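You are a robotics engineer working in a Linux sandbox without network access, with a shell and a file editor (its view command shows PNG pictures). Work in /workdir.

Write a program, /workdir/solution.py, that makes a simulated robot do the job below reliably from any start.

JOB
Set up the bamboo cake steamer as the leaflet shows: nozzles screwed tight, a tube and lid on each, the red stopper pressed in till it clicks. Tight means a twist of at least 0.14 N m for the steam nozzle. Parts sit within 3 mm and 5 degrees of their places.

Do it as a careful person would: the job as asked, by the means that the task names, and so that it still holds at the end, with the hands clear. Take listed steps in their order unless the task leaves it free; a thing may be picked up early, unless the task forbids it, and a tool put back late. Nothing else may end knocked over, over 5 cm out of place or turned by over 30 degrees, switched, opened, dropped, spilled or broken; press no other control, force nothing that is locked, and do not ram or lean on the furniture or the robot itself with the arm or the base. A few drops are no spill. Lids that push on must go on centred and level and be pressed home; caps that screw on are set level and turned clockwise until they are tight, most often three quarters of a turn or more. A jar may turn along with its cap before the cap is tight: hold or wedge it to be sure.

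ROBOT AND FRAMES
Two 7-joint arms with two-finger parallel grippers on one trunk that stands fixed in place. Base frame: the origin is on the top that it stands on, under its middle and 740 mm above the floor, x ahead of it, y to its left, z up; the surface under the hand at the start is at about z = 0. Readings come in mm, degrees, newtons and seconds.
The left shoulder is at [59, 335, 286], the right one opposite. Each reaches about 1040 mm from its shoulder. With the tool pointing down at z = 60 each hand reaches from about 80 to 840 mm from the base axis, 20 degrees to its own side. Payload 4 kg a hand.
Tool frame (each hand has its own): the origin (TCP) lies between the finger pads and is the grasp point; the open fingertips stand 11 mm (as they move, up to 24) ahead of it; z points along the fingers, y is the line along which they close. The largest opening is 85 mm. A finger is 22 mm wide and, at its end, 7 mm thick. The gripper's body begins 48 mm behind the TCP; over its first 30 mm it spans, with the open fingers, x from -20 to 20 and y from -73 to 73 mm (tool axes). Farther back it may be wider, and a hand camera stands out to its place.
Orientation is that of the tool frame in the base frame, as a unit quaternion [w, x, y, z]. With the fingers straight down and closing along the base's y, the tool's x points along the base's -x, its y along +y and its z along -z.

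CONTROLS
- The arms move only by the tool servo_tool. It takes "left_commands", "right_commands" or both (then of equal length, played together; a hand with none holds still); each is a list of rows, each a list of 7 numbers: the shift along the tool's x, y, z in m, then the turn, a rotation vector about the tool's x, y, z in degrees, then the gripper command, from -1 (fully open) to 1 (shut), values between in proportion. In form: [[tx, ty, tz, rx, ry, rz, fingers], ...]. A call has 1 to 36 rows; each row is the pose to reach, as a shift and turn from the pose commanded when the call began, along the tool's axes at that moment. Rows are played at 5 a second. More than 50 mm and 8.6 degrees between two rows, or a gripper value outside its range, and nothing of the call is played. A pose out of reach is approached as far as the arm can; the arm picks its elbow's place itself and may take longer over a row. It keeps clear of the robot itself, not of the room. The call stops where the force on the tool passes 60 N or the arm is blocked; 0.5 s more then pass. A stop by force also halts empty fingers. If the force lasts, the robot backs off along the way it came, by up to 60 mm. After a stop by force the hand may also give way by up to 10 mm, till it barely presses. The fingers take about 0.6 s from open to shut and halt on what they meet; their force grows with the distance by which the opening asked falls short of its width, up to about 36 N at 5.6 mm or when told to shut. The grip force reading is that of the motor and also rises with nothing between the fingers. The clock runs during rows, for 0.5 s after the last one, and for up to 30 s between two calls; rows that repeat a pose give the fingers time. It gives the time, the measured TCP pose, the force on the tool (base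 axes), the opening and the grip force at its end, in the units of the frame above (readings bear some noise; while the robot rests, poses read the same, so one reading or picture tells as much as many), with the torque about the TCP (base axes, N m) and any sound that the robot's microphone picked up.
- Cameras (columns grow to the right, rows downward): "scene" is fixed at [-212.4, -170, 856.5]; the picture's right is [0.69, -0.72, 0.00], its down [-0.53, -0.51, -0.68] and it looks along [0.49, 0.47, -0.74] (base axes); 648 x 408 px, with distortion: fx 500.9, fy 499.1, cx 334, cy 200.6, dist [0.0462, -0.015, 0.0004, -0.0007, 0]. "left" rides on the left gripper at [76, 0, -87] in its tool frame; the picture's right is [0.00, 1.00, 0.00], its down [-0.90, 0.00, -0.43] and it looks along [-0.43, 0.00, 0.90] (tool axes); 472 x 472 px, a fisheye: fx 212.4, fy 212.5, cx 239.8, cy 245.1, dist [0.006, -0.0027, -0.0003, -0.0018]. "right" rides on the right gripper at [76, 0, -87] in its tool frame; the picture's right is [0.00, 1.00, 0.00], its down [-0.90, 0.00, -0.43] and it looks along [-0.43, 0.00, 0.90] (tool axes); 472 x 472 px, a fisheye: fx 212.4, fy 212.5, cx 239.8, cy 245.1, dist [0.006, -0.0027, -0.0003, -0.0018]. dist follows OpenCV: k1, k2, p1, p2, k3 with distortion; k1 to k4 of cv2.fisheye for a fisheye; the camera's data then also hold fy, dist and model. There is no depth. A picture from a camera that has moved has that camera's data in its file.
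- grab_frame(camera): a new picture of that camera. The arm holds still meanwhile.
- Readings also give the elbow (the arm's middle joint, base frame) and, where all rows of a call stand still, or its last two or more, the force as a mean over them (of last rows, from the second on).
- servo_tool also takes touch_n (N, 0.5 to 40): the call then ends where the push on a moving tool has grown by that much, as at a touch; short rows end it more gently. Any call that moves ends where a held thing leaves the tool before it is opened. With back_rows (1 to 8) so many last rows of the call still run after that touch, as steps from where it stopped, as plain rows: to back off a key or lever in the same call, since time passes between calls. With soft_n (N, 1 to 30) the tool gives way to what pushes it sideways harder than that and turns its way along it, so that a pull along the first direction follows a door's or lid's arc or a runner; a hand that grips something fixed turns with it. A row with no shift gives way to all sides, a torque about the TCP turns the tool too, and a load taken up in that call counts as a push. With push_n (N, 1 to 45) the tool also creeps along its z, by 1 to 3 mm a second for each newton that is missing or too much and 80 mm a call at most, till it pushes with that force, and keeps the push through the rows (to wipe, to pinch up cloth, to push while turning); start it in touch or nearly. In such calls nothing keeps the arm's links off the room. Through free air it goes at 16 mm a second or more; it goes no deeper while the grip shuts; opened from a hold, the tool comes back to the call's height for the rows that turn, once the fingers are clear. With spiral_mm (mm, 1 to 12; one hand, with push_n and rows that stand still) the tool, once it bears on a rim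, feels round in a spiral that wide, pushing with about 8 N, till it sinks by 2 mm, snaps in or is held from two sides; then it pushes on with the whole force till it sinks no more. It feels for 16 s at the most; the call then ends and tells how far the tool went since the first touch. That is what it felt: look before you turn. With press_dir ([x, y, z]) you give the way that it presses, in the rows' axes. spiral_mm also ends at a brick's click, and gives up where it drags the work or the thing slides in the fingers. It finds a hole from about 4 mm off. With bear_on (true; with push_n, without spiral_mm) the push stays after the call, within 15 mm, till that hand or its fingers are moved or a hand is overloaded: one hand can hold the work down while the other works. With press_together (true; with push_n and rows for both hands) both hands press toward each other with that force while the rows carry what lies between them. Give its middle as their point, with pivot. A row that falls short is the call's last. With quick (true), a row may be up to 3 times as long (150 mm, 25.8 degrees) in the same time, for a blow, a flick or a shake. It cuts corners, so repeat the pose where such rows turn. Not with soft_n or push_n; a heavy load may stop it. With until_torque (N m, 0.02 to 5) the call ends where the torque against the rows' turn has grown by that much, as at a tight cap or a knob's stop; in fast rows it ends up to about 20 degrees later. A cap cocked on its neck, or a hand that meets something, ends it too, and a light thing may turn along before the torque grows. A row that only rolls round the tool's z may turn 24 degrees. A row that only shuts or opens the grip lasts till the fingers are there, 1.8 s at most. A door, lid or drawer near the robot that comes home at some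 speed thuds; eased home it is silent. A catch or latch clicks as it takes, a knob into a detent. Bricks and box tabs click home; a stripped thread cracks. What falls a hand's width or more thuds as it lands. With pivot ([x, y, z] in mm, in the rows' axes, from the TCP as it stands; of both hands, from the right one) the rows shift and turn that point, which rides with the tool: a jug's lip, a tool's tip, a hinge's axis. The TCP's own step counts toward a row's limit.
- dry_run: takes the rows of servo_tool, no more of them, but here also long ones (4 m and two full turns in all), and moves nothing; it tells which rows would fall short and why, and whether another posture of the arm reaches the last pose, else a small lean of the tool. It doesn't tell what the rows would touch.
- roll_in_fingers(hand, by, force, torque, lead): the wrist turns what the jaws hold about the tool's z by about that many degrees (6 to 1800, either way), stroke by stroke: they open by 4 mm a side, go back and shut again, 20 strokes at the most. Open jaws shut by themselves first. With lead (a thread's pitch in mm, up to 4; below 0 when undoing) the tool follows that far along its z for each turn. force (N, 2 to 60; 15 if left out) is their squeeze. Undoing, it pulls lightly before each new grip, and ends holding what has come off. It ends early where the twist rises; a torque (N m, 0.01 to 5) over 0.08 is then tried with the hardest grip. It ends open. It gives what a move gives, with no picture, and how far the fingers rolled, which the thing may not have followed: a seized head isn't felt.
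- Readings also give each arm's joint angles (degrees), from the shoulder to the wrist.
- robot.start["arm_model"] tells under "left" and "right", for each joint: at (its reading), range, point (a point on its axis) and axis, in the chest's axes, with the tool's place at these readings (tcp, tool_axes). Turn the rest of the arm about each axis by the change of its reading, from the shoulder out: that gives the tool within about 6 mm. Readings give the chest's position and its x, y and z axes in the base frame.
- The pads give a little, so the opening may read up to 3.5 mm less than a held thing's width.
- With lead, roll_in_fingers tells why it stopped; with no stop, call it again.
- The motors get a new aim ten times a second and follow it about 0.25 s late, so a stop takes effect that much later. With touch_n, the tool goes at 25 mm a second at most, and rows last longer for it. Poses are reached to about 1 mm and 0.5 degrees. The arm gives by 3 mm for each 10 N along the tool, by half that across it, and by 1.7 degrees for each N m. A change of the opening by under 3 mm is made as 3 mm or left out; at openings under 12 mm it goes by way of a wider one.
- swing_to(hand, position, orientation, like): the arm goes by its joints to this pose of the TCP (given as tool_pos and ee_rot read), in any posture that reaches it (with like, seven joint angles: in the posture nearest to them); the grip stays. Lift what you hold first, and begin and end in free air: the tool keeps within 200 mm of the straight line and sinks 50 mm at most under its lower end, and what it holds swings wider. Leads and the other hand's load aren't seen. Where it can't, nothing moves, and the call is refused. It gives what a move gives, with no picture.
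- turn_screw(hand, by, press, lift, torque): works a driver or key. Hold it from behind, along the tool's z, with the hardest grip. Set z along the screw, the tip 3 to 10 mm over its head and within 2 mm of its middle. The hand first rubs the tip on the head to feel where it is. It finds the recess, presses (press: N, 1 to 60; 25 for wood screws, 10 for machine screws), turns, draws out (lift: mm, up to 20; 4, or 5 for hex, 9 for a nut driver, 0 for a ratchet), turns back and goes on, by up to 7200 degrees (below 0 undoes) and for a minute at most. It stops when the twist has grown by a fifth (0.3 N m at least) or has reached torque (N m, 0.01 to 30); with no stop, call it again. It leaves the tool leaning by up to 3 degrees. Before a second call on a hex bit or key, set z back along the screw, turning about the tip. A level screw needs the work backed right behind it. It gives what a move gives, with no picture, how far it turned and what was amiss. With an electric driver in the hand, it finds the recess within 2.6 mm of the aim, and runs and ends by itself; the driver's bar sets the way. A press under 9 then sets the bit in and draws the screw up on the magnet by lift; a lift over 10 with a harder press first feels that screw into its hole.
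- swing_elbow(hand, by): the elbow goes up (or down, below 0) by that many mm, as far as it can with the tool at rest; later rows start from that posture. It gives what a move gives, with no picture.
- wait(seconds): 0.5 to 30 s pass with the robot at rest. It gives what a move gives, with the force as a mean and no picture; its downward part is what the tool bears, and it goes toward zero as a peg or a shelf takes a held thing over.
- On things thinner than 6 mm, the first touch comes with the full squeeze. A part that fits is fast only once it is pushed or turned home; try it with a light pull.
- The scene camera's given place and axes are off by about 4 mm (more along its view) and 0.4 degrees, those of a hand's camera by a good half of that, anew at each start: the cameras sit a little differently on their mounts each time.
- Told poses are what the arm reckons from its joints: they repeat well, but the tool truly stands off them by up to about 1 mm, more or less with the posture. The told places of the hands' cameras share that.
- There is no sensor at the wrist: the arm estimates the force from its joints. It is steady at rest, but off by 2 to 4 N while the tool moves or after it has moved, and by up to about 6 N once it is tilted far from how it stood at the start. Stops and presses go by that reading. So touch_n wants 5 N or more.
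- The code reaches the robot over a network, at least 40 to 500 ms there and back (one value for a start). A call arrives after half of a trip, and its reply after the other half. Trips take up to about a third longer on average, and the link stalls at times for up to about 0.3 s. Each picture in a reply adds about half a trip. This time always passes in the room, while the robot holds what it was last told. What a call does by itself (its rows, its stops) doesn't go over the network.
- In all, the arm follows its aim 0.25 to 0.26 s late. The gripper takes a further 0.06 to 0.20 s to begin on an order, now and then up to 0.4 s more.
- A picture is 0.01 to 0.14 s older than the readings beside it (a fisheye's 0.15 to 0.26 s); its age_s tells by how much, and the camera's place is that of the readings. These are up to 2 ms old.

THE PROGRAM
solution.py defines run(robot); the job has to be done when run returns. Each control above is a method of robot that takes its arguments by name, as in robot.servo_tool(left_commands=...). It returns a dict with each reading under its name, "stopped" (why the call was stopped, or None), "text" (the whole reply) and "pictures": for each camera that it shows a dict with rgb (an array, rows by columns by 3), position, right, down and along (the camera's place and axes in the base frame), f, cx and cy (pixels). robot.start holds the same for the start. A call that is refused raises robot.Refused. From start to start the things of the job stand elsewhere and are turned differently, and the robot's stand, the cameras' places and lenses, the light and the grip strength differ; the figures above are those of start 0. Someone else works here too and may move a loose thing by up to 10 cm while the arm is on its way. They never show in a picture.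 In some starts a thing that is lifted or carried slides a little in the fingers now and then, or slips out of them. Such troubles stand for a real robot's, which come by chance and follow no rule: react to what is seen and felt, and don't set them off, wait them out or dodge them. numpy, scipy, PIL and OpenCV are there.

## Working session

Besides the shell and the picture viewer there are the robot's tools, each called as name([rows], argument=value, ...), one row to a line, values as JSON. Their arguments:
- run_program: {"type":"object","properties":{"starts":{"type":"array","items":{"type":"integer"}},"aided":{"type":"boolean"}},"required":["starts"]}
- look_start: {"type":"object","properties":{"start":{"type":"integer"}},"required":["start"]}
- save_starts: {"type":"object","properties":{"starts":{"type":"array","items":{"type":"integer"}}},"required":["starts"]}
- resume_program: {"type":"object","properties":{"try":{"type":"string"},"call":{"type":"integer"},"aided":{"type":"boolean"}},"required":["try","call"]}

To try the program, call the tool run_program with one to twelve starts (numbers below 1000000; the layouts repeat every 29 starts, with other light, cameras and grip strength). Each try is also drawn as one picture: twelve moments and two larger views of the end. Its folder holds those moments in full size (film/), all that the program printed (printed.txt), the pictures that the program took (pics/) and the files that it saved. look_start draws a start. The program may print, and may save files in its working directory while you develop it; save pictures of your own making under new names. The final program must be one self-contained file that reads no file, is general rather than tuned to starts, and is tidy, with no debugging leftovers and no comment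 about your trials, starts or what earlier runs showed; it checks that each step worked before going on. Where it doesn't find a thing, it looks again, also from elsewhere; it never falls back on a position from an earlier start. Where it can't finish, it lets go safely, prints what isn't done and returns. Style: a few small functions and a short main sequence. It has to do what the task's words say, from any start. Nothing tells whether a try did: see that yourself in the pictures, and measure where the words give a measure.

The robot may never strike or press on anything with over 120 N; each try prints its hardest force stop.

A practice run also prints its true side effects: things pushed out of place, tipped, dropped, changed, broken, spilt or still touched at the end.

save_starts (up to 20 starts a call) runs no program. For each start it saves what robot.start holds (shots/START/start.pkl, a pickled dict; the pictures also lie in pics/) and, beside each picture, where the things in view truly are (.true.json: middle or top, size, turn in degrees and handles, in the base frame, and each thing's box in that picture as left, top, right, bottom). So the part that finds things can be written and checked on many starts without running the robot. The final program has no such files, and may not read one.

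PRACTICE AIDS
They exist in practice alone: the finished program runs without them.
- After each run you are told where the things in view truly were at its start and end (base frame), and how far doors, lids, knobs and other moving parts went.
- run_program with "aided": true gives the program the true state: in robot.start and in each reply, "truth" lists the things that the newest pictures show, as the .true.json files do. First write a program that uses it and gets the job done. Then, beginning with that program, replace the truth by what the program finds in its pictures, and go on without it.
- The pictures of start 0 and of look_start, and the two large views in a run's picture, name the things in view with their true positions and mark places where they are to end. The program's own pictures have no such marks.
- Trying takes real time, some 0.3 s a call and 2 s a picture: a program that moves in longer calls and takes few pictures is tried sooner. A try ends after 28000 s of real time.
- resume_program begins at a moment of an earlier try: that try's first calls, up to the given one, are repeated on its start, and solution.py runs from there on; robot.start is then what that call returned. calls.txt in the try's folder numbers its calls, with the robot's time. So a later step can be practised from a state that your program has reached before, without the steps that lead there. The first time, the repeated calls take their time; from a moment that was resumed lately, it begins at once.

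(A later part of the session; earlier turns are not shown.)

```bash
cd /workdir && sed -n 1,420p solution.py
```

```text
"""Sets up the bamboo cake steamer in the leaflet's order: stopper, nozzles, tubes, lids.

Lengths are in mm and angles in degrees. A hand's own frame has x toward its camera, y along the closing
line and z toward the wrist. Its pose is [x, y, z, yaw, pitch]: yaw is the bearing of the camera side,
and pitch leans the hand about the closing line (above 0 with the camera side down).
"""
from collections import namedtuple
from functools import lru_cache
from itertools import islice, product
from math import cos, radians, sin

import cv2
import numpy as np
from scipy.ndimage import map_coordinates, maximum_filter
from scipy.optimize import least_squares
from scipy.spatial.transform import Rotation

# Every part is round: a stack of bands (lower height, its radius, upper height, its radius, colour).
BANDS = {
    "stopper": [(0, 8, 3, 10.2, "dark"), (3, 10.2, 11.7, 10.2, "dark"), (11.7, 15.3, 26, 15.3, "red"),
                (26, 15.3, 29, 12.2, "red")],
    "nozzle": [(0, 20.5, 5, 20.5, "yellow"), (5, 13.7, 21, 13.7, "yellow"), (21, 13.7, 27, 10.5, "yellow")],
    "tube": [(-0.1, 14.8, -0.1, 14.8, "dark"), (0, 20.5, 80, 20.5, "bamboo"), (80.1, 14.8, 80.1, 14.8, "dark")],
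    "lid": [(0, 12, 9, 12, "steel"), (9, 22.5, 10.3, 22.5, "steel"), (10.3, 22.5, 16.5, 7.5, "steel"),
            (16.5, 7.5, 34, 7.5, "knob")],
    "stud": [(0, 5, 10, 5, "brass"), (10, 5, 12, 3.5, "brass")],
    "neck": [(11.5, 11, 11.5, 11, "dark")],
}

# For each loose kind: how many there are; the least score at which it counts as seen; the height and width
# of its grip when it stands, and when it has fallen; the other leans at which it can rest; the lean from
# which it rights itself; the turn after which it is alike end for end; and the height of its foot when it
# is just set on its seat.
Kind = namedtuple("Kind", "count seen grip width waist girth rests rights period set_on")
KINDS = {"stopper": Kind(1, 0.2, 24.0, 31.7, 15, 31.7, (90, 62, 180), 16, 360, 84.0),
         "nozzle": Kind(3, 0.42, 19.0, 28.6, 4, 42.0, (109, 180), 48, 360, 86.0),
         "tube": Kind(3, 0.38, 60.0, 41.6, 40, 41.6, (90,), 14, 180, 87.0),
         "lid": Kind(3, 0.33, 29.5, 16.4, 9, 45.0, (123, 180), 32, 360, 159.0)}

# The chest: its top plate, its seats along it (the filler neck, then three studs), the height of each
# thing's foot when it is home, and the colour and height of the blob by which each shows from afar.
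PLATE_Z, PLATE_HALF, HANDLE_Z, HANDLE_HALF = 81.0, (162.0, 73.0), 62.0, (192.0, 38.0)
SEATS = (127.0, 53.0, -29.0, -111.0)
HOME = {"neck": 81.0, "stud": 81.0, "stopper": 83.0, "nozzle": 81.5, "tube": 87.0, "lid": 159.0}
BLOBS = {"stud": ("brass", 87), "nozzle": ("yellow", 93), "tube": ("dark", 167), "lid": ("knob", 185)}

# The robot: upper arm, forearm, wrist to TCP, and its stand as (x, y, yaw, half length, half width, rim, top).
UPPER_ARM, FOREARM, HAND = 420.8, 314.4, 309.5
STAND = [(-13, 0, 0, 87, 25, 0, 105), (0, 0, 0, 0, 0, 50, 85), (-40, 0, 0, 40, 0, 25, 900)]
TO_TOOL = np.diag([1.0, -1.0, -1.0])

# How far a hand can pitch either way with its fingertips on the table: at best, and nearly anywhere.
PITCH_RANGE, EASY_PITCH = (-58, 43), (-22, 43)

# Places on the table where a part might be put down, and points round such a place.
SPOTS = np.array(list(product(range(120, 601, 30), range(-600, 601, 30), [0.0])))
RING = np.array([(45 * np.cos(angle), 45 * np.sin(angle), 0) for angle in np.radians(range(0, 360, 20))])

# The nozzles' thread pitch, and the twist (N m) to which they are screwed.
LEAD, TIGHT = 1.5, 0.25

ATTEMPTS = 20


class Setback(Exception):
    """A step went wrong in a way that another attempt may mend."""


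class Unfinished(Exception):
    """The job cannot be taken further."""


# ---------------------------------------------------------------- shapes

def turn(yaw, pitch=0.0):
    cos_z, sin_z, cos_y, sin_y = cos(radians(yaw)), sin(radians(yaw)), cos(radians(pitch)), sin(radians(pitch))
    return np.array([[cos_z * cos_y, -sin_z, cos_z * sin_y], [sin_z * cos_y, cos_z, sin_z * sin_y], [-sin_y, 0, cos_y]])


def heading(yaw):
    return turn(yaw)[:, 0]


def bearing_of(vector):
    return np.degrees(np.arctan2(vector[1], vector[0]))


def wrap(angle, period=360):
    return (angle + period / 2) % period - period / 2


def gap(a, b):
    """Level distance between two points."""
    return float(np.hypot(a[0] - b[0], a[1] - b[1]))


@lru_cache
def band_points(band, count):
    angles = np.linspace(0, 2 * np.pi, count, endpoint=False)
    return np.vstack([np.c_[r * np.cos(angles), r * np.sin(angles), np.full(count, z)]
                      for z, r in (band[0:2], band[2:4])])


@lru_cache
def hand_blocks(opening, cut=0.0):
    """Points that fill the hand, in its own frame: two pads, two links, the palm, the cameras, the wrist."""
    pad, tip = opening / 2, 24 - 13 * (opening / 85) ** 2
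    slabs = [((-11, 11, pad, pad + 9, cut - tip), (-11, 11, pad, pad + 14, 38 - tip)),
             ((-19, 19, pad, pad + 27, 42 - tip), (-19, 19, 10, 73, 72))]
    slabs += [[(back, front, -outer, -inner, z) for back, front, inner, outer, z in slab] for slab in slabs]
    slabs += [((-20, 20, -35, 35, 48), (-38, 38, -38, 38, 100)), ((-54, 100, -25, 25, 82), (-54, 100, -45, 45, 170)),
              ((-45, 45, -45, 45, 170), (-45, 45, -45, 45, HAND))]
    return [np.array([(x, y, z) for back, front, left, right, z in np.linspace(*slab, 4)
                      for x in np.linspace(back, front, 5) for y in np.linspace(left, right, 3)]) for slab in slabs]


class Part:
    """A round thing whose axis starts at foot and leans from upright toward a bearing."""

    def __init__(self, kind, foot, lean=0.0, bearing=0.0):
        self.kind, self.foot, self.lean, self.bearing = kind, np.array(foot, float), lean, bearing
        self.axes = turn(bearing, lean)
        self.length = BANDS[kind][-1][2]
        self.middle = self.at(self.length / 2)

    @classmethod
    def resting(cls, kind, middle, floor=0.0, lean=0.0, bearing=0.0):
        """The part at rest on a level surface, with its middle over a given point."""
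        part = cls(kind, (0, 0, 0), lean, bearing)
        return part.moved([*(middle[:2] - part.middle[:2]), floor - part.points()[:, 2].min()])

    def at(self, height):
        return self.foot + height * self.axes[:, 2]

    def place(self, local):
        return self.foot + local @ self.axes.T

    def points(self):
        return self.place(np.vstack([band_points(band, 12) for band in BANDS[self.kind]]))

    def moved(self, shift, lean=0.0, bearing=0.0):
        """The part shifted, and turned about its middle."""
        lean, bearing = self.lean + lean, self.bearing + bearing
        return Part(self.kind, self.middle + shift - turn(bearing, lean)[:, 2] * self.length / 2, lean, bearing)

    def carried(self, pose):
        """Where a part given in a hand's own frame is with the hand at a pose."""
        return Part(self.kind, pose[:3] + turn(*pose[3:]) @ self.foot, self.lean + pose[4], pose[3])


def along_chest(chest, offset, z):
    """The point at a given height over the middle line of the chest, which is (x, y, yaw)."""
    return np.array([chest[0], chest[1], z]) + offset * heading(chest[2])


def on_plate(chest, point):
    return bool(np.all(np.abs((point - along_chest(chest, 0, 0)) @ turn(chest[2]))[:2] < PLATE_HALF))


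# ---------------------------------------------------------------- pictures

def sample(image, pixels):
    return map_coordinates(image, [pixels[..., 1], pixels[..., 0]], order=1)


def colour_layers(rgb):
    """How warm, how red and how light each pixel is beside the table, which is the bluest thing in view."""
    shades = np.log(rgb + 6)
    warm, light = shades[..., 0] - shades[..., 2], shades.mean(axis=2)
    lit = light > np.percentile(light, 85) - 0.7
    shades -= np.median(shades[lit & (warm < np.percentile(warm[lit], 12) + 0.06)], axis=0)
    return shades[..., 0] - shades[..., 2], shades[..., 0] - shades[..., 1], shades.mean(axis=2)


def colour_masks(warm, red, light):
    table = (warm < 0.16) & (red < 0.1) & (light > -1.0)
    is_red = (red > 0.55) & (red > 0.62 * warm)
    yellow, dark = ((warm > 0.62) | (warm - red > 0.27) & (light > 0.25)) & ~is_red, light < -0.55
    sunk = cv2.morphologyEx(light, cv2.MORPH_BLACKHAT, np.ones((25, 25)))
    usual = cv2.medianBlur(np.uint8(np.clip(warm * 100, 0, 255)), 41) / 100
    masks = dict(table=table, red=is_red, yellow=yellow, dark=dark | (sunk > 0.5), brass=warm > usual + 0.15,
                 steel=~(table | yellow | is_red | dark), bamboo=(warm > 0.35) & ~is_red,
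                 knob=~(yellow | is_red) & (dark | (sunk > 0.4)))
    return {name: mask.astype(np.float32) for name, mask in masks.items()}


class View:
    """A picture of a hand's fisheye, taken at a pose and with an opening of that hand."""

    def __init__(self, picture, pose, opening, error):
        self.picture, self.pose = picture, pose
        self.mount(error)
        smooth = cv2.GaussianBlur(picture["rgb"].astype(np.float32), (0, 0), 0.7)
        self.layers, self.masks = cv2.split(smooth), colour_masks(*colour_layers(smooth))
        rows, columns = np.indices(self.layers[0].shape)
        self.clear = np.float32(np.hypot(columns - picture["cx"], rows - picture["cy"]) < 1.06 * picture["f"])
        for block in hand_blocks(opening)[:5]:
            self.clear *= 1 - cv2.dilate(self.shadow(pose[:3] + block @ turn(*pose[3:]).T), np.ones((5, 5)))

    def mount(self, error):
        """Corrects the told place of the camera by a shift and a turn in its own axes."""
        told = np.array([self.picture[name] for name in ("right", "down", "along")])
        self.eye = self.picture["position"] + error[:3] @ told
        self.axes = Rotation.from_rotvec(error[3:], degrees=True).as_matrix() @ told
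        return self

    def stretch(self, angle):
        return np.polyval([*self.picture["dist"][::-1], 1], angle ** 2)

    def project(self, points):
        lens, local = self.picture, (points - self.eye) @ self.axes.T
        aside = np.hypot(local[..., 0], local[..., 1]) + 1e-9
        angle = np.minimum(np.arctan2(aside, local[..., 2]), 1.6)
        scale = angle * self.stretch(angle) / aside
        return local[..., :2] * scale[..., None] * (lens["f"], lens["fy"]) + (lens["cx"], lens["cy"])

    def locate(self, pixel, z):
        """Where the ray of a pixel meets the height z."""
        lens = self.picture
        flat = (np.array(pixel) - (lens["cx"], lens["cy"])) / (lens["f"], lens["fy"])
        angle = radius = np.hypot(*flat) + 1e-9
        for _ in range(4):
            angle = radius / self.stretch(angle)
        ray = np.r_[flat / radius * np.sin(angle), np.cos(angle)] @ self.axes
        return self.eye + ray * (z - self.eye[2]) / min(ray[2], -1e-3)

    def scale(self, point):
        """Pixels for each mm at a point."""
        return self.picture["f"] / np.linalg.norm(point - self.eye)

    def shadow(self, points):
        """The mask of the pixels that a convex body covers."""
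        return cv2.fillConvexPoly(np.zeros_like(self.clear), cv2.convexHull(np.int32(self.project(points))), 1)

    def share(self, colour, points):
        """The share of the points that show in a colour."""
        return sample(self.masks[colour], self.project(points)).mean()

    def shows(self, part):
        """Whether a part would be in plain view."""
        return sample(self.clear, self.project(part.points())).mean() > 0.9

    def is_close(self, part):
        return np.linalg.norm(part.middle - self.eye) < 330

    def blobs(self, colour):
        """The middle pixel and the radius of each blob of a colour."""
        depth = cv2.distanceTransform(np.uint8(self.masks[colour] * self.clear), cv2.DIST_L2, 3)
        depth = cv2.GaussianBlur(depth, (0, 0), 1)
        return [(pixel[::-1], depth[tuple(pixel)])
                for pixel in np.argwhere((depth == maximum_filter(depth, 11)) & (depth > 0.5))]

    def outlines(self, part):
        """The convex outline of each band, the farthest first: (colour, points on the part, pixels)."""
        level = (self.eye - part.foot) @ part.axes[:, 2]
        found = []
        for band in sorted(BANDS[part.kind], key=lambda band: -max(band[0] - level, level - band[2])):
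            local = band_points(band, 48)
            pixels = self.project(part.place(local)).astype(np.float32)
            hull = cv2.convexHull(pixels, returnPoints=False)[:, 0]
            found.append((band[4], local[hull], pixels[hull]))
        return found


# ---------------------------------------------------------------- finding things

def match(view, part, search, ground=None):
    """Slides the part's colours, and those of the ground round it, over the picture by up to search mm.
    Gives the best score, from 0 to 1, and the part at that place."""
    outlines, scale = view.outlines(part), view.scale(part.middle)
    pixels = np.vstack([outline[2] for outline in outlines])
    rim, reach = 2 + max(2, round(4 * scale)), round(search * scale)
    corner = np.floor(pixels.min(axis=0)).astype(int) - rim - 1
    size = np.ceil(pixels.max(axis=0)).astype(int) + rim + 2 - corner
    colours = sorted({outline[0] for outline in outlines})
    labels = np.zeros(size[::-1], np.uint8)
    for colour, _, outline in outlines:
        cv2.fillConvexPoly(labels, np.int32((outline - corner) * 16), colours.index(colour) + 1, shift=4)
    regions = [(colour, np.maximum(cv2.GaussianBlur(np.float32(labels == index + 1), (0, 0), 1.2) - 0.6, 0))
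               for index, colour in enumerate(colours)]
    distance = cv2.distanceTransform(np.uint8(labels == 0), cv2.DIST_L2, 3)
    regions += [(ground, np.float32((distance > 2) & (distance <= rim)))] if ground else []
    window = np.float32([[1, 0, reach - corner[0]], [0, 1, reach - corner[1]]])
    score = np.ones((2 * reach + 1, 2 * reach + 1))
    for colour, region in regions:
        if np.count_nonzero(region) > 0.03 * np.count_nonzero(labels):
            patch = cv2.warpAffine(view.masks[colour], window, tuple(map(int, size + 2 * reach)))
            score *= cv2.matchTemplate(patch, region / region.sum(), cv2.TM_CCORR)
    shift = np.array(cv2.minMaxLoc(cv2.GaussianBlur(score, (0, 0), 1.5))[3])
    middle = view.locate(view.project(part.middle) + shift - reach, part.middle[2])
    return score[shift[1], shift[0]], part.moved(middle - part.middle)


def edges(view, part, search):
    """Pairs the part's outline with the nearest sharp edges. Gives points on the part, the outline's normals
    there, the edges' pixels, and the number of points that were tried."""
    outlines, points, normals = view.outlines(part), [], []
    for index, (colour, local, pixels) in enumerate(outlines):
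        covers = [other[2] for k, other in enumerate(outlines) if k > index or (k < index and other[0] == colour)]
        for a, b, p, q in zip(local, np.roll(local, -1, axis=0), pixels, np.roll(pixels, -1, axis=0)):
            length = np.linalg.norm(q - p) + 1e-6
            normal = np.array([q[1] - p[1], p[0] - q[0]]) / length
            count = max(1, round(length / 3))
            for t in (np.arange(count) + 0.5) / count:
                outside = tuple(map(float, p + t * (q - p) + normal))
                if all(cv2.pointPolygonTest(cover, outside, False) < 0 for cover in covers):
                    points.append(a + t * (b - a))
                    normals.append(normal)
    points, normals = np.array(points), np.array(normals)
    pixels = view.project(part.place(points))
    steps = np.arange(-search - 1, search + 1.01, 0.25)
    lines = pixels[:, None] + steps[:, None] * normals[:, None]
    red, green, blue = (sample(layer, lines) for layer in view.layers)
    profiles = np.array([red - blue, red - green, 0.6 * green]) / (green.mean(axis=1, keepdims=True) + 20)
    slope = np.linalg.norm(profiles[..., 8:] - profiles[..., :-8], axis=0)
    steps, rows = steps[4:-4], np.arange(len(points))
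    best = np.argmax(slope * np.exp(-0.5 * (steps / search) ** 2), axis=1)
    weights = np.maximum(slope - 0.7 * slope[rows, best, None], 0) * (np.abs(steps - steps[best, None]) <= 1.5)
    found = pixels + (weights @ steps / (weights.sum(axis=1) + 1e-9))[:, None] * normals
    clear = sample(view.clear, pixels) > 0.9
    sharp = clear & (slope[rows, best] > 0.08) & (np.abs(steps[best]) < search)
    return points[sharp], normals[sharp], found[sharp], clear.sum()


def fit_edges(view, model, spread, searches=(5, 3, 2)):
    """Finds the values, about 0 within spread, for which the part model(values) lies on the picture's edges.
    Gives them, and how well its outline then lies on the edges, from 0 to 1."""
    def misses(trial):
        return ((view.project(model(trial).place(points)) - found) * normals).sum(axis=1)

    values = np.zeros(len(spread))
    for search in searches:
        points, normals, found, tried = edges(view, model(values), search)
        values = least_squares(lambda trial: np.r_[misses(trial), trial / spread], values, loss="cauchy",
                               f_scale=search / 4, x_scale=spread, max_nfev=12).x
    return values, np.exp(-misses(values) ** 2).sum() / max(tried, 20)


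def settle(view, part, search, ground=None):
    """Fits a part to the picture by its colours and then by its edges. Gives the score of each, and the part."""
    score, near = match(view, part, search, ground)

    def model(values):
        return near.moved([*values[:2], 0], bearing=values[2])

    values, quality = fit_edges(view, model, (10, 10, 20))
    return score, quality, model(values)


def sight(view, part, search):
    """The exact place of a part that is close by and within search mm of where it is expected, or None."""
    score, quality, exact = settle(view, part, search)
    return exact if score > 0.3 and quality > 0.35 else None


def guesses(view, kind, seed, floor, lean):
    """The likely ways in which a part with a given lean may rest near a pixel: (score, part)."""
    ground = "steel" if floor else "table"
    middle = view.locate(seed, Part.resting(kind, np.zeros(3), floor, lean).middle[2])
    bearings = np.linspace(0, KINDS[kind].period, 15 if 0 < lean < 180 else 1, endpoint=False)
    ways = sorted((match(view, Part.resting(kind, middle, floor, lean, bearing), 28, ground) for bearing in bearings),
                  key=lambda way: -way[0])
    fits = [settle(view, part, 6, ground) for score, part in ways[:3] if score > KINDS[kind].seen]
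    return [(score * quality * (0.7 if lean == 180 else 1), part) for score, quality, part in fits]


def candidates(view, chest, upset, taken):
    """Scored guesses at the blobs not yet taken. Kinds that may be upset are also tried fallen and on the chest."""
    for colour, kinds, radius in (("yellow", ("tube", "nozzle"), 4), ("red", ("stopper",), 1.5), ("knob", ("lid",), 2)):
        for (seed, size), kind in product(view.blobs(colour), kinds):
            up = kind in upset and on_plate(chest, view.locate(seed, PLATE_Z + 15))
            spot = view.locate(seed, PLATE_Z * up + 15)
            near = gap(spot, view.eye) < 1.6 * (view.eye[2] - PLATE_Z * up)
            if (near and radius < size / view.scale(spot) < 28 and not taken[seed[1], seed[0]]
                    and (up or view.share("table", spot + RING) > 0.3)):
                for lean in (0, *KINDS[kind].rests) if kind in upset else (0,):
                    yield from guesses(view, kind, seed, PLATE_Z * up, lean)


def find_parts(view, cell):
    """The loose parts in a picture: the best guesses that do not overlap."""
    parts, taken = [], sum((view.shadow(part.points()) for part in cell.fitted()), 1 - view.clear)
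    for score, part in sorted(candidates(view, cell.chest, cell.upset, taken), key=lambda guess: -guess[0]):
        area = view.shadow(part.points())
        if score > KINDS[part.kind].seen and np.count_nonzero(area * taken) < 0.3 * area.sum():
            parts.append(part)
            taken += area
    return parts


def find_chest(view, tops):
    """Looks for the kinds on top of the four seats in a row on a plain plate. Gives the chest or None."""
    first, last = ([view.locate(seed, z) for seed, _ in view.blobs(colour)] for colour, z in map(BLOBS.get, tops[1::2]))
    length = np.linspace(-145, 145, 12)
    plate, beyond, end = (np.array(list(product(xs, ys, [0])))
                          for xs, ys in ((length, (-55, 55)), (length, (-100, 100)), ((128, 140), (-55, -40, 40, 55))))
    best, least = None, 0.4
    for a, b in product(first, last):
        if abs(gap(a, b) - (SEATS[1] - SEATS[3])) < 8:
            chest = np.r_[((a + b) / 2 - SEATS[2] * heading(bearing_of(a - b)))[:2], bearing_of(a - b)]
            centre, axes = along_chest(chest, 0, PLATE_Z), turn(chest[2])
            score = view.share("steel", centre + plate @ axes.T) ** 2
            score *= view.share("steel", centre + end @ axes.T) > 0.5
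            score *= min(view.share("table", centre + beyond @ axes.T) / 0.25, 1)
            for offset, kind in zip(SEATS, tops):
                if score > least:
                    score *= match(view, Part(kind, along_chest(chest, offset, HOME[kind])), 6)[0]
            best, least = (chest, score) if score > least else (best, least)
    return best


# ---------------------------------------------------------------- the work place

class Cell:
    """The robot with its latest readings, and what is known of the things before it."""

    def __init__(self, robot):
        self.robot, self.readings, self.heard = robot, dict(robot.start), ""
        self.arms = [Arm(self, "left"), Arm(self, "right")]
        self.working = self.arms[0]
```

```bash
cd /workdir && sed -n 420,800p solution.py
```

```text
        self.working = self.arms[0]
        self.chest, self.backward, self.loose, self.views, self.upset = None, None, [], [], set()
        self.bare = np.zeros(len(SPOTS), bool)
        self.stacks, self.done = [["neck"], ["stud"], ["stud"], ["stud"]], set()
        for arm in self.arms:
            self.note(arm.view(robot.start["pictures"][arm.side]))

    def call(self, control, **arguments):
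        try:
            reply = getattr(self.robot, control)(**arguments)
        except self.robot.Refused as refusal:
            raise Setback(f"{control} was refused: {refusal}") from refusal
        self.readings.update(reply)
        self.heard += str(reply.get("heard") or "")
        return reply

    def studs(self):
        """The seats of the nozzles, from right to left."""
        return (1, 2, 3) if self.chest is None or heading(self.chest[2])[1] < 0 else (3, 2, 1)

    def steps_left(self):
        steps = [("stopper", 0), *product(("nozzle", "tube", "lid"), self.studs())]
        return [step for step in steps if step not in self.done]

    def behind(self, points):
        """How far points are beyond the middle line of the chest, toward the leaflet."""
        return (points - along_chest(self.chest, 0, 0)) @ self.backward

    def leaflet(self):
        """The stretch behind the chest in which the leaflet stands, as a list of obstacles."""
        return [] if self.backward is None else [(*(self.chest + 290 * self.backward), 300, 120, 0, 265)]

    def seated(self, seat, kind, z=None):
        """A part on a seat, with its foot at home or at a given height."""
        return Part(kind, along_chest(self.chest, SEATS[seat], z or HOME[kind]))

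    def fitted(self):
        stacks = [] if self.chest is None else self.stacks
        return [self.seated(seat, kind) for seat, stack in enumerate(stacks) for kind in stack]

    def tops(self):
        return [stack[-1] for stack in self.stacks]

    def top(self, seat):
        return self.seated(seat, self.tops()[seat])

    def note(self, view):
        """Takes what a picture shows into the record: the chest, if it isn't known, loose parts and bare table."""
        views = [view]
        if self.chest is None:
            self.views.append(view)
            self.chest, self.loose, views = find_chest(view, self.tops()), [], self.views
        for each in views:
            self.revise(each)
        self.bare |= sample(view.masks["table"] * view.clear, view.project(SPOTS[:, None] + RING)).mean(axis=1) > 0.9

    def revise(self, view):
        """Brings the list of loose parts up to date. Fallen ones are easily fancied, so they need close looks."""
        fitted = sum(self.stacks, [])
        wanted = {kind for kind in KINDS if fitted.count(kind) < KINDS[kind].count}
        self.upset &= wanted
        self.loose = [part for part in self.loose if part.kind in wanted
                      and not (part.lean and view.is_close(part) and view.shows(part))]
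        for part in find_parts(view, self):
            rivals = [other for other in self.loose if other.kind != part.kind and gap(other.middle, part.middle) < 35]
            if not (part.lean and rivals) or view.is_close(part):
                self.forget(part)
                self.loose.append(part)

    def forget(self, part):
        self.loose = [other for other in self.loose if gap(other.middle, part.middle) > 35]

    def lacks(self, kinds):
        """Whether the chest or any part of these kinds has yet to be found."""
        known = [part.kind for part in self.loose] + sum(self.stacks, [])
        return self.chest is None or any(known.count(kind) < KINDS[kind].count for kind in kinds)

    def obstacles(self, arm, but=None):
        """All that an arm must keep off, but for what is in one part's place, as rows like those of STAND."""
        rows = STAND + [(0, 0, 0, 2000, 2000, 0, 0)] + [(*each.shoulder[:2], 0, 0, 0, 60, 340) for each in self.arms]
        rows += [(*each.parking[:2], 0, 0, 0, 120, 900) for each in self.arms if each is not arm]
        if self.chest is not None:
            rows += [(*self.chest, *PLATE_HALF, 0, PLATE_Z), (*self.chest, *HANDLE_HALF, 0, HANDLE_Z)]
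        rows += [(*part.middle[:2], part.bearing, np.sin(np.radians(part.lean)) * part.length / 2, 0,
                  max(band[1] for band in BANDS[part.kind]), part.points()[:, 2].max())
                 for part in self.loose + self.fitted() if but is None or gap(part.middle, but.middle) > 20]
        return np.array(rows)


def distances(points, obstacles):
    """How far each point is beside, and how far above, each obstacle."""
    x, y, yaw, length, width, rim, top = obstacles.T
    local = np.subtract.outer(points[:, 0] + 1j * points[:, 1], x + 1j * y) * np.exp(-1j * np.radians(yaw))
    beside = np.hypot(np.maximum(abs(local.real) - length, 0), np.maximum(abs(local.imag) - width, 0)) - rim
    return beside, np.subtract.outer(points[:, 2], top)


def room(points, pose, obstacles):
    """The least room round points of a hand at a pose. What they just pass over counts as well clear."""
    beside, above = distances(pose[:3] + points @ turn(*pose[3:]).T, obstacles)
    return np.maximum(beside, above + 20 * (above > 7)).min()


def in_steps(corners, shift, angle):
    """Straight lines through corners, cut into steps of no more than a shift and an angle."""
    steps = [corners[0]]
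    for corner in corners[1:]:
        change = corner - steps[-1]
        count = max(np.linalg.norm(change[:3]) / shift, np.hypot(*change[3:]) / angle)
        steps += list(np.linspace(steps[-1], corner, int(count) + 2)[1:])
    return steps


def raised(pose, up, back=0.0):
    """The pose higher up, and drawn back from its camera side."""
    return pose + np.r_[-back * heading(pose[3])[:2], up, 0, 0]


def swerve(part, yaw):
    """By how much a lying part is turned from a bearing."""
    return wrap(part.bearing - yaw, 180) if 0 < part.lean < 180 else 0.0


def endwise(part, yaw):
    """Whether a hand at this yaw would close on the ends of a lying tube."""
    return part.kind == "tube" and abs(swerve(part, yaw)) > 80


def spread(part):
    """The opening with which the fingers go down round a part."""
    return (KINDS[part.kind].girth if part.lean else KINDS[part.kind].width) + 22


def grip_on(part, lean):
    """A part in the hand's own frame as it is to be gripped, leaning by so much from the hand's axis."""
    kind, axis = KINDS[part.kind], turn(0, lean)[:, 2]
    if part.lean:
        return Part(part.kind, (0, 0, 0.4 * kind.girth - 27) - kind.waist * axis, lean)
    return Part(part.kind, (0, 0, -12) - (kind.grip + 11 * (abs(axis).sum() - 1)) * axis, lean)


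def shortfall(held):
    """By how much a held part still leans when the hand has pitched it as near upright as is easy."""
    return abs(held.lean + np.clip(-held.lean, *EASY_PITCH))


def pose_for(held, part, yaw):
    """The pose at which what the hand holds is in the place of a part."""
    lean = np.copysign(part.lean, np.cos(np.radians(yaw - part.bearing)))
    pitch = wrap(lean - held.lean, KINDS[part.kind].period)
    return np.r_[part.middle - turn(yaw, pitch) @ held.middle, yaw, pitch]


# ---------------------------------------------------------------- an arm

class Arm:
    def __init__(self, cell, side):
        self.cell, self.side, self.sign = cell, side, 1 if side == "left" else -1
        self.shoulder = np.array([60.0, 330.0 * self.sign, 286.0])
        self.across = np.array([0.0, -660.0 * self.sign, 0.0])
        self.parking = self.outpost(35, 370, 300)
        self.camera_error, self.asked_opening, self.misses = np.zeros(6), 85.0, []
        self.held = self.origin = None

    def read(self, name):
        return np.float64(self.cell.readings[f"{self.side}_{name}"])

    def tool_axes(self):
        return Rotation.from_quat(np.roll(self.read("ee_rot"), -1)).as_matrix()

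    def pose(self):
        axes = self.tool_axes() @ TO_TOOL
        return np.r_[self.read("tool_pos"), bearing_of(axes[:, 1]) - 90, bearing_of((axes[2, 2], -axes[2, 0]))]

    def outpost(self, bearing, radius, z):
        """The pose straight down at a bearing from the shoulder, counted toward the arm's own side."""
        return np.r_[(self.shoulder + radius * heading(self.sign * bearing))[:2], z, self.sign * bearing, 0]

    def wrist(self, pose):
        """The wrist as seen from the shoulder."""
        return pose[:3] + HAND * turn(*pose[3:])[:, 2] - self.shoulder

    def strays(self, pose):
        """Whether the hand or the wrist would be so far from the robot and the chest that a wall may be near."""
        areas = [((150, 0), 590)] + ([] if self.cell.chest is None else [(self.cell.chest, 650)])
        return any(all(gap(point, centre) > radius for centre, radius in areas)
                   for point in (pose, self.shoulder + self.wrist(pose)))

    def joints(self, pose):
        """The joint angles for a pose with the elbow straight up, or None if it is out of easy reach."""
        wrist = self.wrist(pose)
        span, bearing = np.linalg.norm(wrist), bearing_of(wrist)
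        if not 255 < span < 705 or not -88 < self.sign * bearing < 125 or gap(wrist, self.across) < 140:
            return None
        elbow = np.degrees(np.arccos((span ** 2 - UPPER_ARM ** 2 - FOREARM ** 2) / (2 * UPPER_ARM * FOREARM)))
        shoulder = np.degrees(np.arccos(wrist[2] / span) - np.arcsin(FOREARM / span * np.sin(np.radians(elbow))))
        rest = turn(bearing, shoulder + elbow).T @ turn(*pose[3:]) @ np.diag([-1, 1, -1])
        twist, roll = bearing_of(rest[:, 2]), bearing_of((-rest[2, 0], rest[2, 1]))
        bend = np.degrees(np.arccos(np.clip(rest[2, 2], -1, 1)))
        if bend > 110 or abs(twist) > 100 or abs(roll) > 150:
            return None
        return np.array([-self.sign * bearing, shoulder, 0, elbow, self.sign * twist, bend, self.sign * roll])

    def strain(self, pose, joints):
        """How awkward a pose is: far rolled or twisted, stretched out, close to the other arm, or missed before."""
        (_, _, _, elbow, twist, _, roll), wrist = np.abs(joints), self.wrist(pose)
        return (0.1 * abs(joints[6] - self.read("joint angles")[6]) + 0.3 * max(roll - 100, 0) + 0.3 * twist
                + 0.5 * max(55 - elbow, 0) + 0.5 * max(260 - gap(wrist, self.across), 0)
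                + max(-self.sign * pose[1] - 380, 0) + 300 * sum(gap(wrist, miss) < 60 for miss in self.misses))

    def stances(self, held, part):
        """The poses in easy reach that put what is held in a part's place, each with its cost."""
        for yaw in part.bearing + np.arange(0, 360, 15):
            pose, askew = pose_for(held, part, yaw), abs(swerve(part, yaw))
            spans = askew < 40 or part.kind != "tube" or endwise(part, yaw)
            joints = self.joints(pose) if spans and PITCH_RANGE[0] - 1 < pose[4] < PITCH_RANGE[1] + 1 else None
            if joints is not None and not self.strays(pose):
                yield self.strain(pose, joints) + 5 * askew + 250 * (askew > 20), pose

    def stance(self, held, part, opening, away):
        """The best of those poses that has room and can be raised by away: (cost, pose)."""
        ways, best = sorted(self.stances(held, part), key=lambda way: way[0]), (np.inf, None)
        obstacles, margin = self.cell.obstacles(self, part) if ways else None, 4 if part.lean else 7
        for cost, pose in ways:
            clear = raised(pose, *away)
            hand = np.vstack(hand_blocks(85 if endwise(part, pose[3]) else opening, cut=10))
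            if cost < best[0] and self.joints(clear) is not None and (least := room(hand, pose, obstacles)) > margin:
                least = min(least, room(hand, clear, obstacles),
                            room(held.points(), clear, obstacles) + 12 * (not away[1]))
                beyond = self.cell.behind(pose[:3] + hand @ turn(*pose[3:]).T).max()
                cost += 3 * max(30 - least, 0) + 600 * (least < 7) + max(beyond - 130, 0)
                best = (cost, pose) if least > margin and cost < best[0] else best
        return best

    def course(self, goal):
        """Poses on the way to a goal. The wrist keeps off the shoulders, and a far roll is made near upright."""
        start, roll = self.pose(), -self.sign * self.read("joint angles")[6]
        a, b = self.wrist(start), self.wrist(goal)
        keys = [(*a[:2], start[2], roll + wrap(start[3] - bearing_of(a) - roll), start[4]),
                (*b[:2], goal[2], wrap(goal[3] - bearing_of(b)), goal[4])]
        if gap(a, b) > 100 or abs(keys[1][3] - keys[0][3]) > 30:
            keys[1:1] = [(*np.multiply(key[:2], min(600 / np.hypot(*key[:2]), 1)), *key[2:4], np.clip(key[4], -11, 11))
                         for key in keys if abs(key[4]) > 11 or np.hypot(*key[:2]) > 600]
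        for step in in_steps(np.array(keys), 38, 7.4):
            wrist, (z, roll, pitch) = step[:2].copy(), step[2:]
            for shoulder in np.zeros(2), self.across[:2]:
                keep = min(265, gap(a, shoulder), gap(b, shoulder))
                wrist += (wrist - shoulder) * max(keep / gap(wrist, shoulder) - 1, 0)
            yaw = bearing_of(wrist) + roll
            yield np.r_[wrist + (self.shoulder - HAND * turn(yaw, pitch)[:, 2])[:2], z, yaw, pitch]

    def route(self, goal):
        """Poses that lead to a goal: up, across over all that is in the way, and down."""
        poses = np.array(list(self.course(goal)))
        points = np.vstack(hand_blocks(self.read("opening")) + ([self.held.points()] if self.held else []))
        obstacles = self.cell.obstacles(self)
        obstacles = np.array([*obstacles[obstacles[:, 6] < 300], *self.cell.leaflet()])
        least = np.where(obstacles[:, 6] == 0, 45 if self.held else 92, 18)
        for pose in poses:
            beside, above = distances(pose[:3] + points @ turn(*pose[3:]).T, obstacles)
            pose[2] += max((least - above)[beside < 22].max(), 0)
        steps = np.abs(np.subtract.outer(np.arange(len(poses)), np.arange(len(poses))))
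        poses[:, 2] = (poses[:, 2] - 30 * np.maximum(steps - 1, 0)).max(axis=1)
        return np.array([*poses, goal])

    def servo(self, poses, **options):
        """Plays one row for each pose."""
        axes, origin = self.tool_axes(), self.read("tool_pos")
        rows = [[*((pose[:3] - origin) @ axes / 1000),
                 *Rotation.from_matrix(axes.T @ turn(*pose[3:]) @ TO_TOOL).as_rotvec(degrees=True),
                 max(1 - 2 * self.asked_opening / 85, -1)] for pose in poses]
        return self.cell.call("servo_tool", **{f"{self.side}_commands": np.array(rows).tolist()}, **options)

    def follow(self, corners, **options):
        """Goes in straight lines through poses. Tells whether something stopped it."""
        corners = np.array([self.pose(), *corners])
        corners[:, 3] = np.unwrap(corners[:, 3], period=360)
        poses = in_steps(corners, 45, 7.6)
        return any(self.servo(poses[first:first + 20], **options)["stopped"]
                   for first in range(1, len(poses), 20) if self.is_at(poses[first - 1], 5))

    def is_at(self, pose, within):
        off = self.pose() - pose
        return np.linalg.norm(off[:3]) < within and np.hypot(wrap(off[3]), off[4]) < within

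    def swing(self, pose):
        """Goes to a pose by the joints, ending with the elbow straight up."""
        orientation = np.roll(Rotation.from_matrix(turn(*pose[3:]) @ TO_TOOL).as_quat(), 1)
        self.cell.call("swing_to", hand=self.side, position=pose[:3].tolist(), orientation=orientation.tolist(),
                       like=self.joints(pose).tolist())

    def go(self, pose):
        """Travels to a pose, once the other arm is out of the way."""
        for other in self.cell.arms:
            if other is not self and pose is not self.parking and not other.is_at(other.parking, 30):
                other.go(other.parking)
        self.cell.working = self
        for _ in range(3):
            route = self.route(pose)
            stopped = self.follow(route)
            self.check_hold()
            if stopped or np.linalg.norm(self.read("contact_force")) > 9:
                self.misses.append(self.wrist(pose))
                passed = np.argmin(np.linalg.norm(route[:, :3] - self.pose()[:3], axis=1))
                self.follow(route[:passed][:-4:-1])
                raise Setback("the arm met something on its way")
            if abs(self.read("joint angles")[2]) > 30:
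                self.cell.call("swing_elbow", hand=self.side, by=100)
            if self.is_at(pose, 4):
                return
        self.misses.append(self.wrist(pose))
        self.follow([raised(self.pose(), max(340 - self.pose()[2], 0))])
        self.swing(raised(self.parking, 40))
        raise Setback("the arm does not get there")

    def set_fingers(self, opening):
        self.asked_opening = opening
        self.servo([self.pose()])

    def check_hold(self):
        if self.held and (self.read("opening") < 10 or "left the tool" in str(self.cell.readings.get("stopped"))):
            kind, self.held = self.held.kind, None
            self.cell.upset.add(kind)
            raise Setback(f"the {kind} is not in the fingers")

    def view(self, picture):
        return View(picture, self.pose(), self.read("opening"), self.camera_error)

    def look(self):
        self.cell.call("wait", seconds=0.5)
        return self.view(self.cell.call("grab_frame", camera=self.side)["pictures"][self.side])


# ---------------------------------------------------------------- looking round

def overlook(arm, point):
    """A pose high over a point, or as near as is in easy reach."""
    way = point - arm.shoulder
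    return arm.outpost(arm.sign * bearing_of(way), np.clip(np.hypot(*way[:2]) - 20, 300, 560), 310)


def outlooks(cell):
    """The places from which to search, each with its arm: over the chest, then all over the table."""
    ends = [] if cell.chest is None else [along_chest(cell.chest, offset, 0) for offset in (0, -190, 190)]
    places = [(cell.working, overlook(cell.working, end)) for end in ends]
    return places + [(arm, arm.outpost(bearing, radius, 300)) for arm in cell.arms
                     for bearing, radius in ((35, 370), (-10, 330), (-60, 330), (-25, 520), (70, 330))]


def survey(cell, kinds, places):
    """Uses up one place after another until the chest and all parts of these kinds are found."""
    while places and cell.lacks(kinds):
        arm, pose = places.pop(0)
        if not arm.strays(pose):
            arm.go(pose)
            cell.note(arm.look())


def calibrate(arm):
    """Finds how the hand's camera truly sits, and where the chest is, by looking at it from four sides."""
    cell = arm.cell
    spot = min((cell.top(seat).foot for seat in range(4)), key=lambda foot: abs(gap(foot, arm.shoulder) - 450))
    poses = [np.r_[spot[:2], 175, bearing_of(spot - arm.shoulder) + roll, 0] for roll in (-120, -40, 40, 120)]
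    if any(arm.joints(pose) is None for pose in poses):
        return
    marks = []
    for pose in poses:
        arm.go(pose)
        view = arm.look()
        cell.note(view)
        found = {seat: sight(view, cell.top(seat), 20) for seat in range(4) if view.shows(cell.top(seat))}
        marks += [(view, seat, part.middle[2], view.project(part.middle)) for seat, part in found.items() if part]

    def misses(values):
        chest, error = cell.chest + values[:3], values[3:]
        return np.concatenate([view.mount(error).project(along_chest(chest, SEATS[seat], z)) - pixel
                               for view, seat, z, pixel in marks] + [error / (8, 8, 8, 1, 1, 1)])

    fit = least_squares(misses, np.zeros(9), loss="soft_l1", f_scale=0.3) if len(marks) > 5 else None
    if fit is None or np.percentile(np.abs(fit.fun), 75) > 1:
        find_chest_again(arm)
```

```bash
cd /workdir && sed -n 800,1140p solution.py
```

```text
        find_chest_again(arm)
    cell.chest, arm.camera_error = cell.chest + fit.x[:3], fit.x[3:]


def find_chest_again(arm):
    """Looks for the chest from high over where it was, and gives up the present attempt."""
    cell = arm.cell
    arm.go(overlook(arm, along_chest(cell.chest, 0, 0)))
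    chest = find_chest(arm.look(), cell.tops())
    cell.chest = cell.chest if chest is None else chest
    raise Setback("the chest is not where it was")


def look_over(arm, seat):
    """Looks at a seat from just above, and strikes from the record what is missing there."""
    cell, view = arm.cell, arm.look()
    while len(cell.stacks[seat]) > 1 and match(view, cell.top(seat), 12)[0] < 0.3:
        kind = cell.stacks[seat].pop()
        cell.upset.add(kind)
        cell.done.discard((kind, seat))


# ---------------------------------------------------------------- picking and placing

def hover(part):
    """How far above its grip, and back from it, the hand looks at a part."""
    return max(60, 103 - part.at(KINDS[part.kind].grip)[2]), 0


def seat_stance(arm, held, seat):
    """The cost and the pose of setting a held part on a seat, and the way from there to where the hand looks."""
    top, part = arm.cell.top(seat), arm.cell.seated(seat, held.kind, KINDS[held.kind].set_on)
    away = (top.at(top.length)[2] - part.foot[2] + 22, 45)
    if abs(held.lean) > 14:
        return np.inf, None, away
    return *arm.stance(held, part, spread(part), away), away


def best_grip(cell, part, seat, leans=range(-170, 181, 10)):
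    """The best way to take a part, best of all straight on to its seat: (cost, arm, held, pose)."""
    ways = []
    for arm, lean in product(cell.arms, leans):
        held = grip_on(part, lean)
        cost, pose = arm.stance(held, part, spread(part), hover(part))
        if pose is not None:
            if not part.lean:
                cost += 2 * abs(pose[4]) + min(seat_stance(arm, held, seat)[0], 300)
            elif abs(swerve(part, pose[3])) > 20:
                cost += 800 + 2 * abs(pose[4])
            else:
                cost += 300 + 3 * shortfall(held) + 200 * (shortfall(held) > KINDS[part.kind].rights)
            cost += 15 * arm.is_at(arm.parking, 30) + 40 * (not arm.camera_error.any())
            ways.append((cost, arm, held, pose))
    return min(ways, key=lambda way: way[0], default=(np.inf, None, None, None))


def choose(cell, kind, seat):
    """The next part of a kind, upset ones first and then from right to left, with the way to take it."""
    places = outlooks(cell)
    for _ in range(len(places)):
        survey(cell, [kind], places)
        parts = [part for part in cell.loose if part.kind == kind]
        for part in sorted(parts, key=lambda part: (part.foot[2] < 5, part.middle[1])):
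            cost, *way = best_grip(cell, part, seat)
            if cost < np.inf:
                return part, *way
        cell.upset.add(kind)
        for part in parts:
            cell.forget(part)
    raise Unfinished(f"no {kind} is found within reach")


def approach(cell, kind, seat):
    """Brings a hand over a part and sights it from there. Gives the part, the arm, the grip and its pose."""
    for last in (False, False, True):
        part, arm, held, pose = choose(cell, kind, seat)
        arm.asked_opening = 85 if endwise(part, pose[3]) else spread(part)
        arm.go(raised(pose, *hover(part)))
        view = arm.look()
        cell.note(view)
        near = next((other for other in cell.loose if gap(other.middle, part.middle) < 35), part)
        exact = sight(view, part if last else near, 12)
        cell.forget(part)
        cell.loose += [exact] if exact else []
        if exact and (exact.kind, exact.lean) == (kind, part.lean) and gap(exact.middle, part.middle) < 20:
            turned = wrap(exact.bearing - part.bearing, KINDS[kind].period) * (0 < part.lean < 180)
            pose = pose_for(held, exact, pose[3] + turned)
            hand = np.vstack(hand_blocks(arm.asked_opening, cut=10))
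            if abs(turned) < 30 and room(hand, pose, cell.obstacles(arm, exact)) > 1:
                return exact, arm, held, pose
        cell.upset.add(kind)
    raise Setback(f"the {kind} is not as it was seen")


def pick(cell, kind, seat):
    """Takes a part of a kind. Gives the arm that holds it."""
    part, arm, held, pose = approach(cell, kind, seat)
    if arm.follow([raised(pose, *hover(part)), pose], touch_n=9):
        cell.upset.add(kind)
        raise Setback("the fingers met something")
    arm.set_fingers(0)
    cell.forget(part)
    pose = arm.pose()
    arm.held = held.moved((part.middle - pose[:3]) @ turn(*pose[3:]) * (1, 0, 1) - held.middle)
    arm.origin = (part, pose)
    arm.check_hold()
    return arm


def slide(arm, view):
    """How far the held part has slid across the line of sight since it was gripped."""
    part = arm.held.carried(view.pose)
    ray = (part.middle - view.eye) / np.linalg.norm(part.middle - view.eye)
    across = np.cross(ray, heading(view.pose[3] + 90))
    values, quality = fit_edges(view, lambda values: part.moved(values @ [across, ray]), (10, 10), (8, 5, 3, 2))
    return abs(values[0]) if quality > 0.35 else np.inf


def let_go(arm, rise):
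    """Opens the fingers and draws the hand up."""
    arm.held = None
    arm.set_fingers(arm.read("opening") + 22)
    arm.follow([raised(arm.pose(), rise)])


def free_spots(arm, seat):
    """Bare places on the table, those on the way to a seat first."""
    cell = arm.cell
    beside, _ = distances(SPOTS, np.array([row for row in cell.obstacles(arm) if row[6] > 0]))
    spots = SPOTS[cell.bare & (beside.min(axis=1) > 50) & (cell.behind(SPOTS) < 0)]
    return sorted(spots, key=lambda spot: gap(spot, cell.top(seat).foot) + gap(spot, arm.pose()))


def landings(arm, seat, rest, askew):
    """Ways to let the held part go so that it comes to rest at a lean: (cost with the next grip, part, pose)."""
    held = arm.held
    wanted = np.copysign(rest, held.lean) - held.lean
    most = np.clip(wanted, *PITCH_RANGE)
    slants = wanted - np.copysign(np.arange(abs(most), -1, -9), most)
    slants = slants[abs(slants) <= (30 if rest else KINDS[held.kind].rights)]
    spots, bearings = free_spots(arm, seat)[::4 if rest else 1], range(0, 360 if 0 < rest < 180 else 1, 45)
    for slant, spot, bearing in product(slants, spots, bearings):
        part = Part.resting(held.kind, spot, 0, rest, bearing)
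        cost, pose = arm.stance(held.moved(0, lean=slant), part.moved([0, 0, 12]), arm.read("opening") + 22, (50, 0))
        if cost < 100:
            part = part.moved(0, bearing=askew)
            yield cost + best_grip(arm.cell, part, seat, range(-140, 81, 10) if rest else (0, -10, 10))[0], part, pose


def resting_place(arm, seat):
    """Where to put the held part for a better grip, as near upright as can be: (part, pose).
    Failing all else, it is the place from which it was taken."""
    taken, pose = arm.origin
    askew, least, best = swerve(taken, pose[3]), np.inf, arm.origin
    rests = sorted({0, min(KINDS[taken.kind].rests[0], taken.lean), taken.lean})
    for rest in rests if abs(askew) < 20 else rests[1:]:
        for cost, *way in islice(landings(arm, seat, rest, askew), 160 if 0 < rest < 180 else 40):
            least, best = (cost, way) if cost < least else (least, best)
            if least < (545 if rest else 160):
                break
        if least < np.inf:
            break
    return best


def set_down(arm, seat):
    """Lowers the held part until it or a fingertip is on the table, and lets it go."""
    part, pose = resting_place(arm, seat)
    points = np.r_[arm.held.points(), hand_blocks(arm.read("opening"))[0]] @ turn(*pose[3:]).T
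    pose[2] = part.points()[:, 2].min() - points[:, 2].min() - 0.5
    arm.go(raised(pose, 25))
    arm.follow([pose], touch_n=6)
    arm.check_hold()
    let_go(arm, 80)
    arm.cell.loose.append(part)


def insert(arm, seat):
    """Lowers the held part on to its seat, feeling round for it if need be. Tells whether it went on."""
    cell, kind = arm.cell, arm.held.kind
    _, pose, away = seat_stance(arm, arm.held, seat)
    if pose is None or arm.origin[0].lean or abs(arm.read("opening") - KINDS[kind].width) > 4:
        return False
    arm.go(raised(pose, *away))
    view = arm.look()
    found = sight(view, cell.top(seat), 20)
    if found is None:
        find_chest_again(arm)
    cell.chest[:2] += (found.foot - cell.top(seat).foot)[:2]
    if slide(arm, view) > 3:
        return False
    pose = pose_for(arm.held, cell.seated(seat, kind, KINDS[kind].set_on), pose[3])
    arm.follow([raised(pose, away[0]), raised(pose, away[0] - 15)])
    arm.follow([raised(pose, away[0] - 16)])
    arm.check_hold()
    arm.follow([raised(pose, -6)], touch_n=7)
    if arm.pose()[2] > pose[2] + 3:
        arm.servo([arm.pose()] * 2, push_n=8, spiral_mm=4, press_dir=(-arm.tool_axes()[2]).tolist())
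    arm.check_hold()
    if arm.pose()[2] > pose[2] + 3:
        arm.follow([raised(pose, away[0])])
        return False
    return True


def bring(cell, kind, seat):
    """Takes a part of a kind and sets it on a seat."""
    arm = cell.working if cell.working.held else pick(cell, kind, seat)
    cell.heard = ""
    if not insert(arm, seat):
        set_down(arm, seat)
        raise Setback("it needs a new grip")
    cell.stacks[seat].append(kind)
    let_go(arm, 30 if kind in ("stopper", "nozzle") else 60)


# ---------------------------------------------------------------- making fast

def reach(cell, holds, part, opening, height):
    """Brings a hand to some height over a part on the chest. Gives its arm, and its pose at the part."""
    ways = [(*arm.stance(held, part, opening, (60, 0)), arm) for arm, held in product(cell.arms, holds)]
    _, pose, arm = min(ways, key=lambda way: way[0] + 200 * (way[2] is not cell.working))
    if pose is None:
        raise Unfinished(f"the {part.kind} is out of reach")
    arm.asked_opening = opening
    arm.go(raised(pose, height))
    return arm, pose


def press_stopper(cell, seat):
    """Presses the stopper down with the shut fingertips, ever harder. Tells whether it clicked."""
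    stopper = cell.top(seat)
    tips = [Part("stopper", (0, 0, -24) - stopper.length * turn(0, lean)[:, 2], lean) for lean in (0, -10, 10)]
    arm, pose = reach(cell, tips, stopper, 0, 20)
    arm.follow([raised(pose, -6)], touch_n=6)
    for force in (20, 33, 45):
        if force == 20 or "snap" not in cell.heard:
            arm.servo([arm.pose()] * 6, push_n=force)
    arm.follow([raised(pose, 10)])
    arm.asked_opening = spread(stopper)
    arm.follow([raised(pose, 45)])
    return "snap" in cell.heard


def screw_nozzle(cell, seat):
    """Turns the nozzle on a seat clockwise. Tells whether the twist rose to well over what counts as tight."""
    nozzle = cell.seated(seat, "nozzle", 87)
    for _ in range(4):
        arm, pose = reach(cell, [grip_on(nozzle, 0)], nozzle, spread(nozzle), 30)
        if arm.follow([pose], touch_n=9):
            break
        reply = cell.call("roll_in_fingers", hand=arm.side, by=720, force=20, torque=TIGHT, lead=LEAD)
        arm.set_fingers(spread(nozzle))
        if "rose to" in reply["text"]:
            arm.follow([raised(arm.pose(), 60)])
            return True
        arm.follow([raised(arm.pose(), 30)])
    arm.follow([raised(pose, 60)])
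    return False


# ---------------------------------------------------------------- the job

def look_round(cell):
    for arm in cell.arms:
        if not arm.is_at(arm.parking, 30):
            arm.swing(arm.parking)
    survey(cell, KINDS, outlooks(cell))
    if cell.chest is None:
        raise Setback("the chest is not found")
    cell.backward = heading(cell.chest[2] + 90)
    if sum(cell.behind(part.middle) for part in cell.loose) > 0:
        cell.backward *= -1
    for arm in cell.arms:
        calibrate(arm)


def fit(cell, kind, seat):
    """Brings a part of a kind to a seat, unless it is there already, and makes it fast."""
    if kind not in cell.stacks[seat]:
        bring(cell, kind, seat)
    fasten = {"stopper": press_stopper, "nozzle": screw_nozzle}.get(kind)
    fast = fasten is None or fasten(cell, seat)
    look_over(cell.working, seat)
    if kind not in cell.stacks[seat]:
        raise Setback("it is not on its seat")
    if not fast:
        raise Setback("it is not fast")
    cell.done.add((kind, seat))


def inspect(cell):
    """Makes sure that each tube still stands with its lid on."""
    for seat in cell.studs()[::-1]:
        lid = cell.seated(seat, "lid")
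        arm, _ = reach(cell, [grip_on(lid, 0)], lid, 64, 60)
        look_over(arm, seat)


def stand_back(cell):
    """Puts down what is held and takes the hands away."""
    if cell.working.held:
        set_down(cell.working, 0)
    cell.working.go(cell.working.parking)


def recover(cell):
    """After a setback: draws the working hand up and looks at what is below it."""
    arm = cell.working
    if not arm.held:
        arm.set_fingers(max(arm.read("opening"), 60))
    arm.follow([raised(arm.pose(), max(260 - arm.pose()[2], 0))])
    cell.note(arm.look())


def persist(cell, step, *arguments):
    """Takes a step, and takes it again after each setback. Tells whether it was done."""
    for attempt in range(ATTEMPTS):
        try:
            if attempt:
                recover(cell)
            step(cell, *arguments)
            return True
        except (Setback, Unfinished) as trouble:
            print(step.__name__, *arguments, "-", trouble)
            if isinstance(trouble, Unfinished):
                break
    return False


def run(robot):
    cell = Cell(robot)
    going = persist(cell, look_round)
    for _ in range(3):
        if going and cell.steps_left():
            going = all(persist(cell, fit, *step) for step in cell.steps_left()) and persist(cell, inspect)
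    persist(cell, stand_back)
    for kind, seat in cell.steps_left():
        print(f"Not done: the {kind} on seat {seat}")
```

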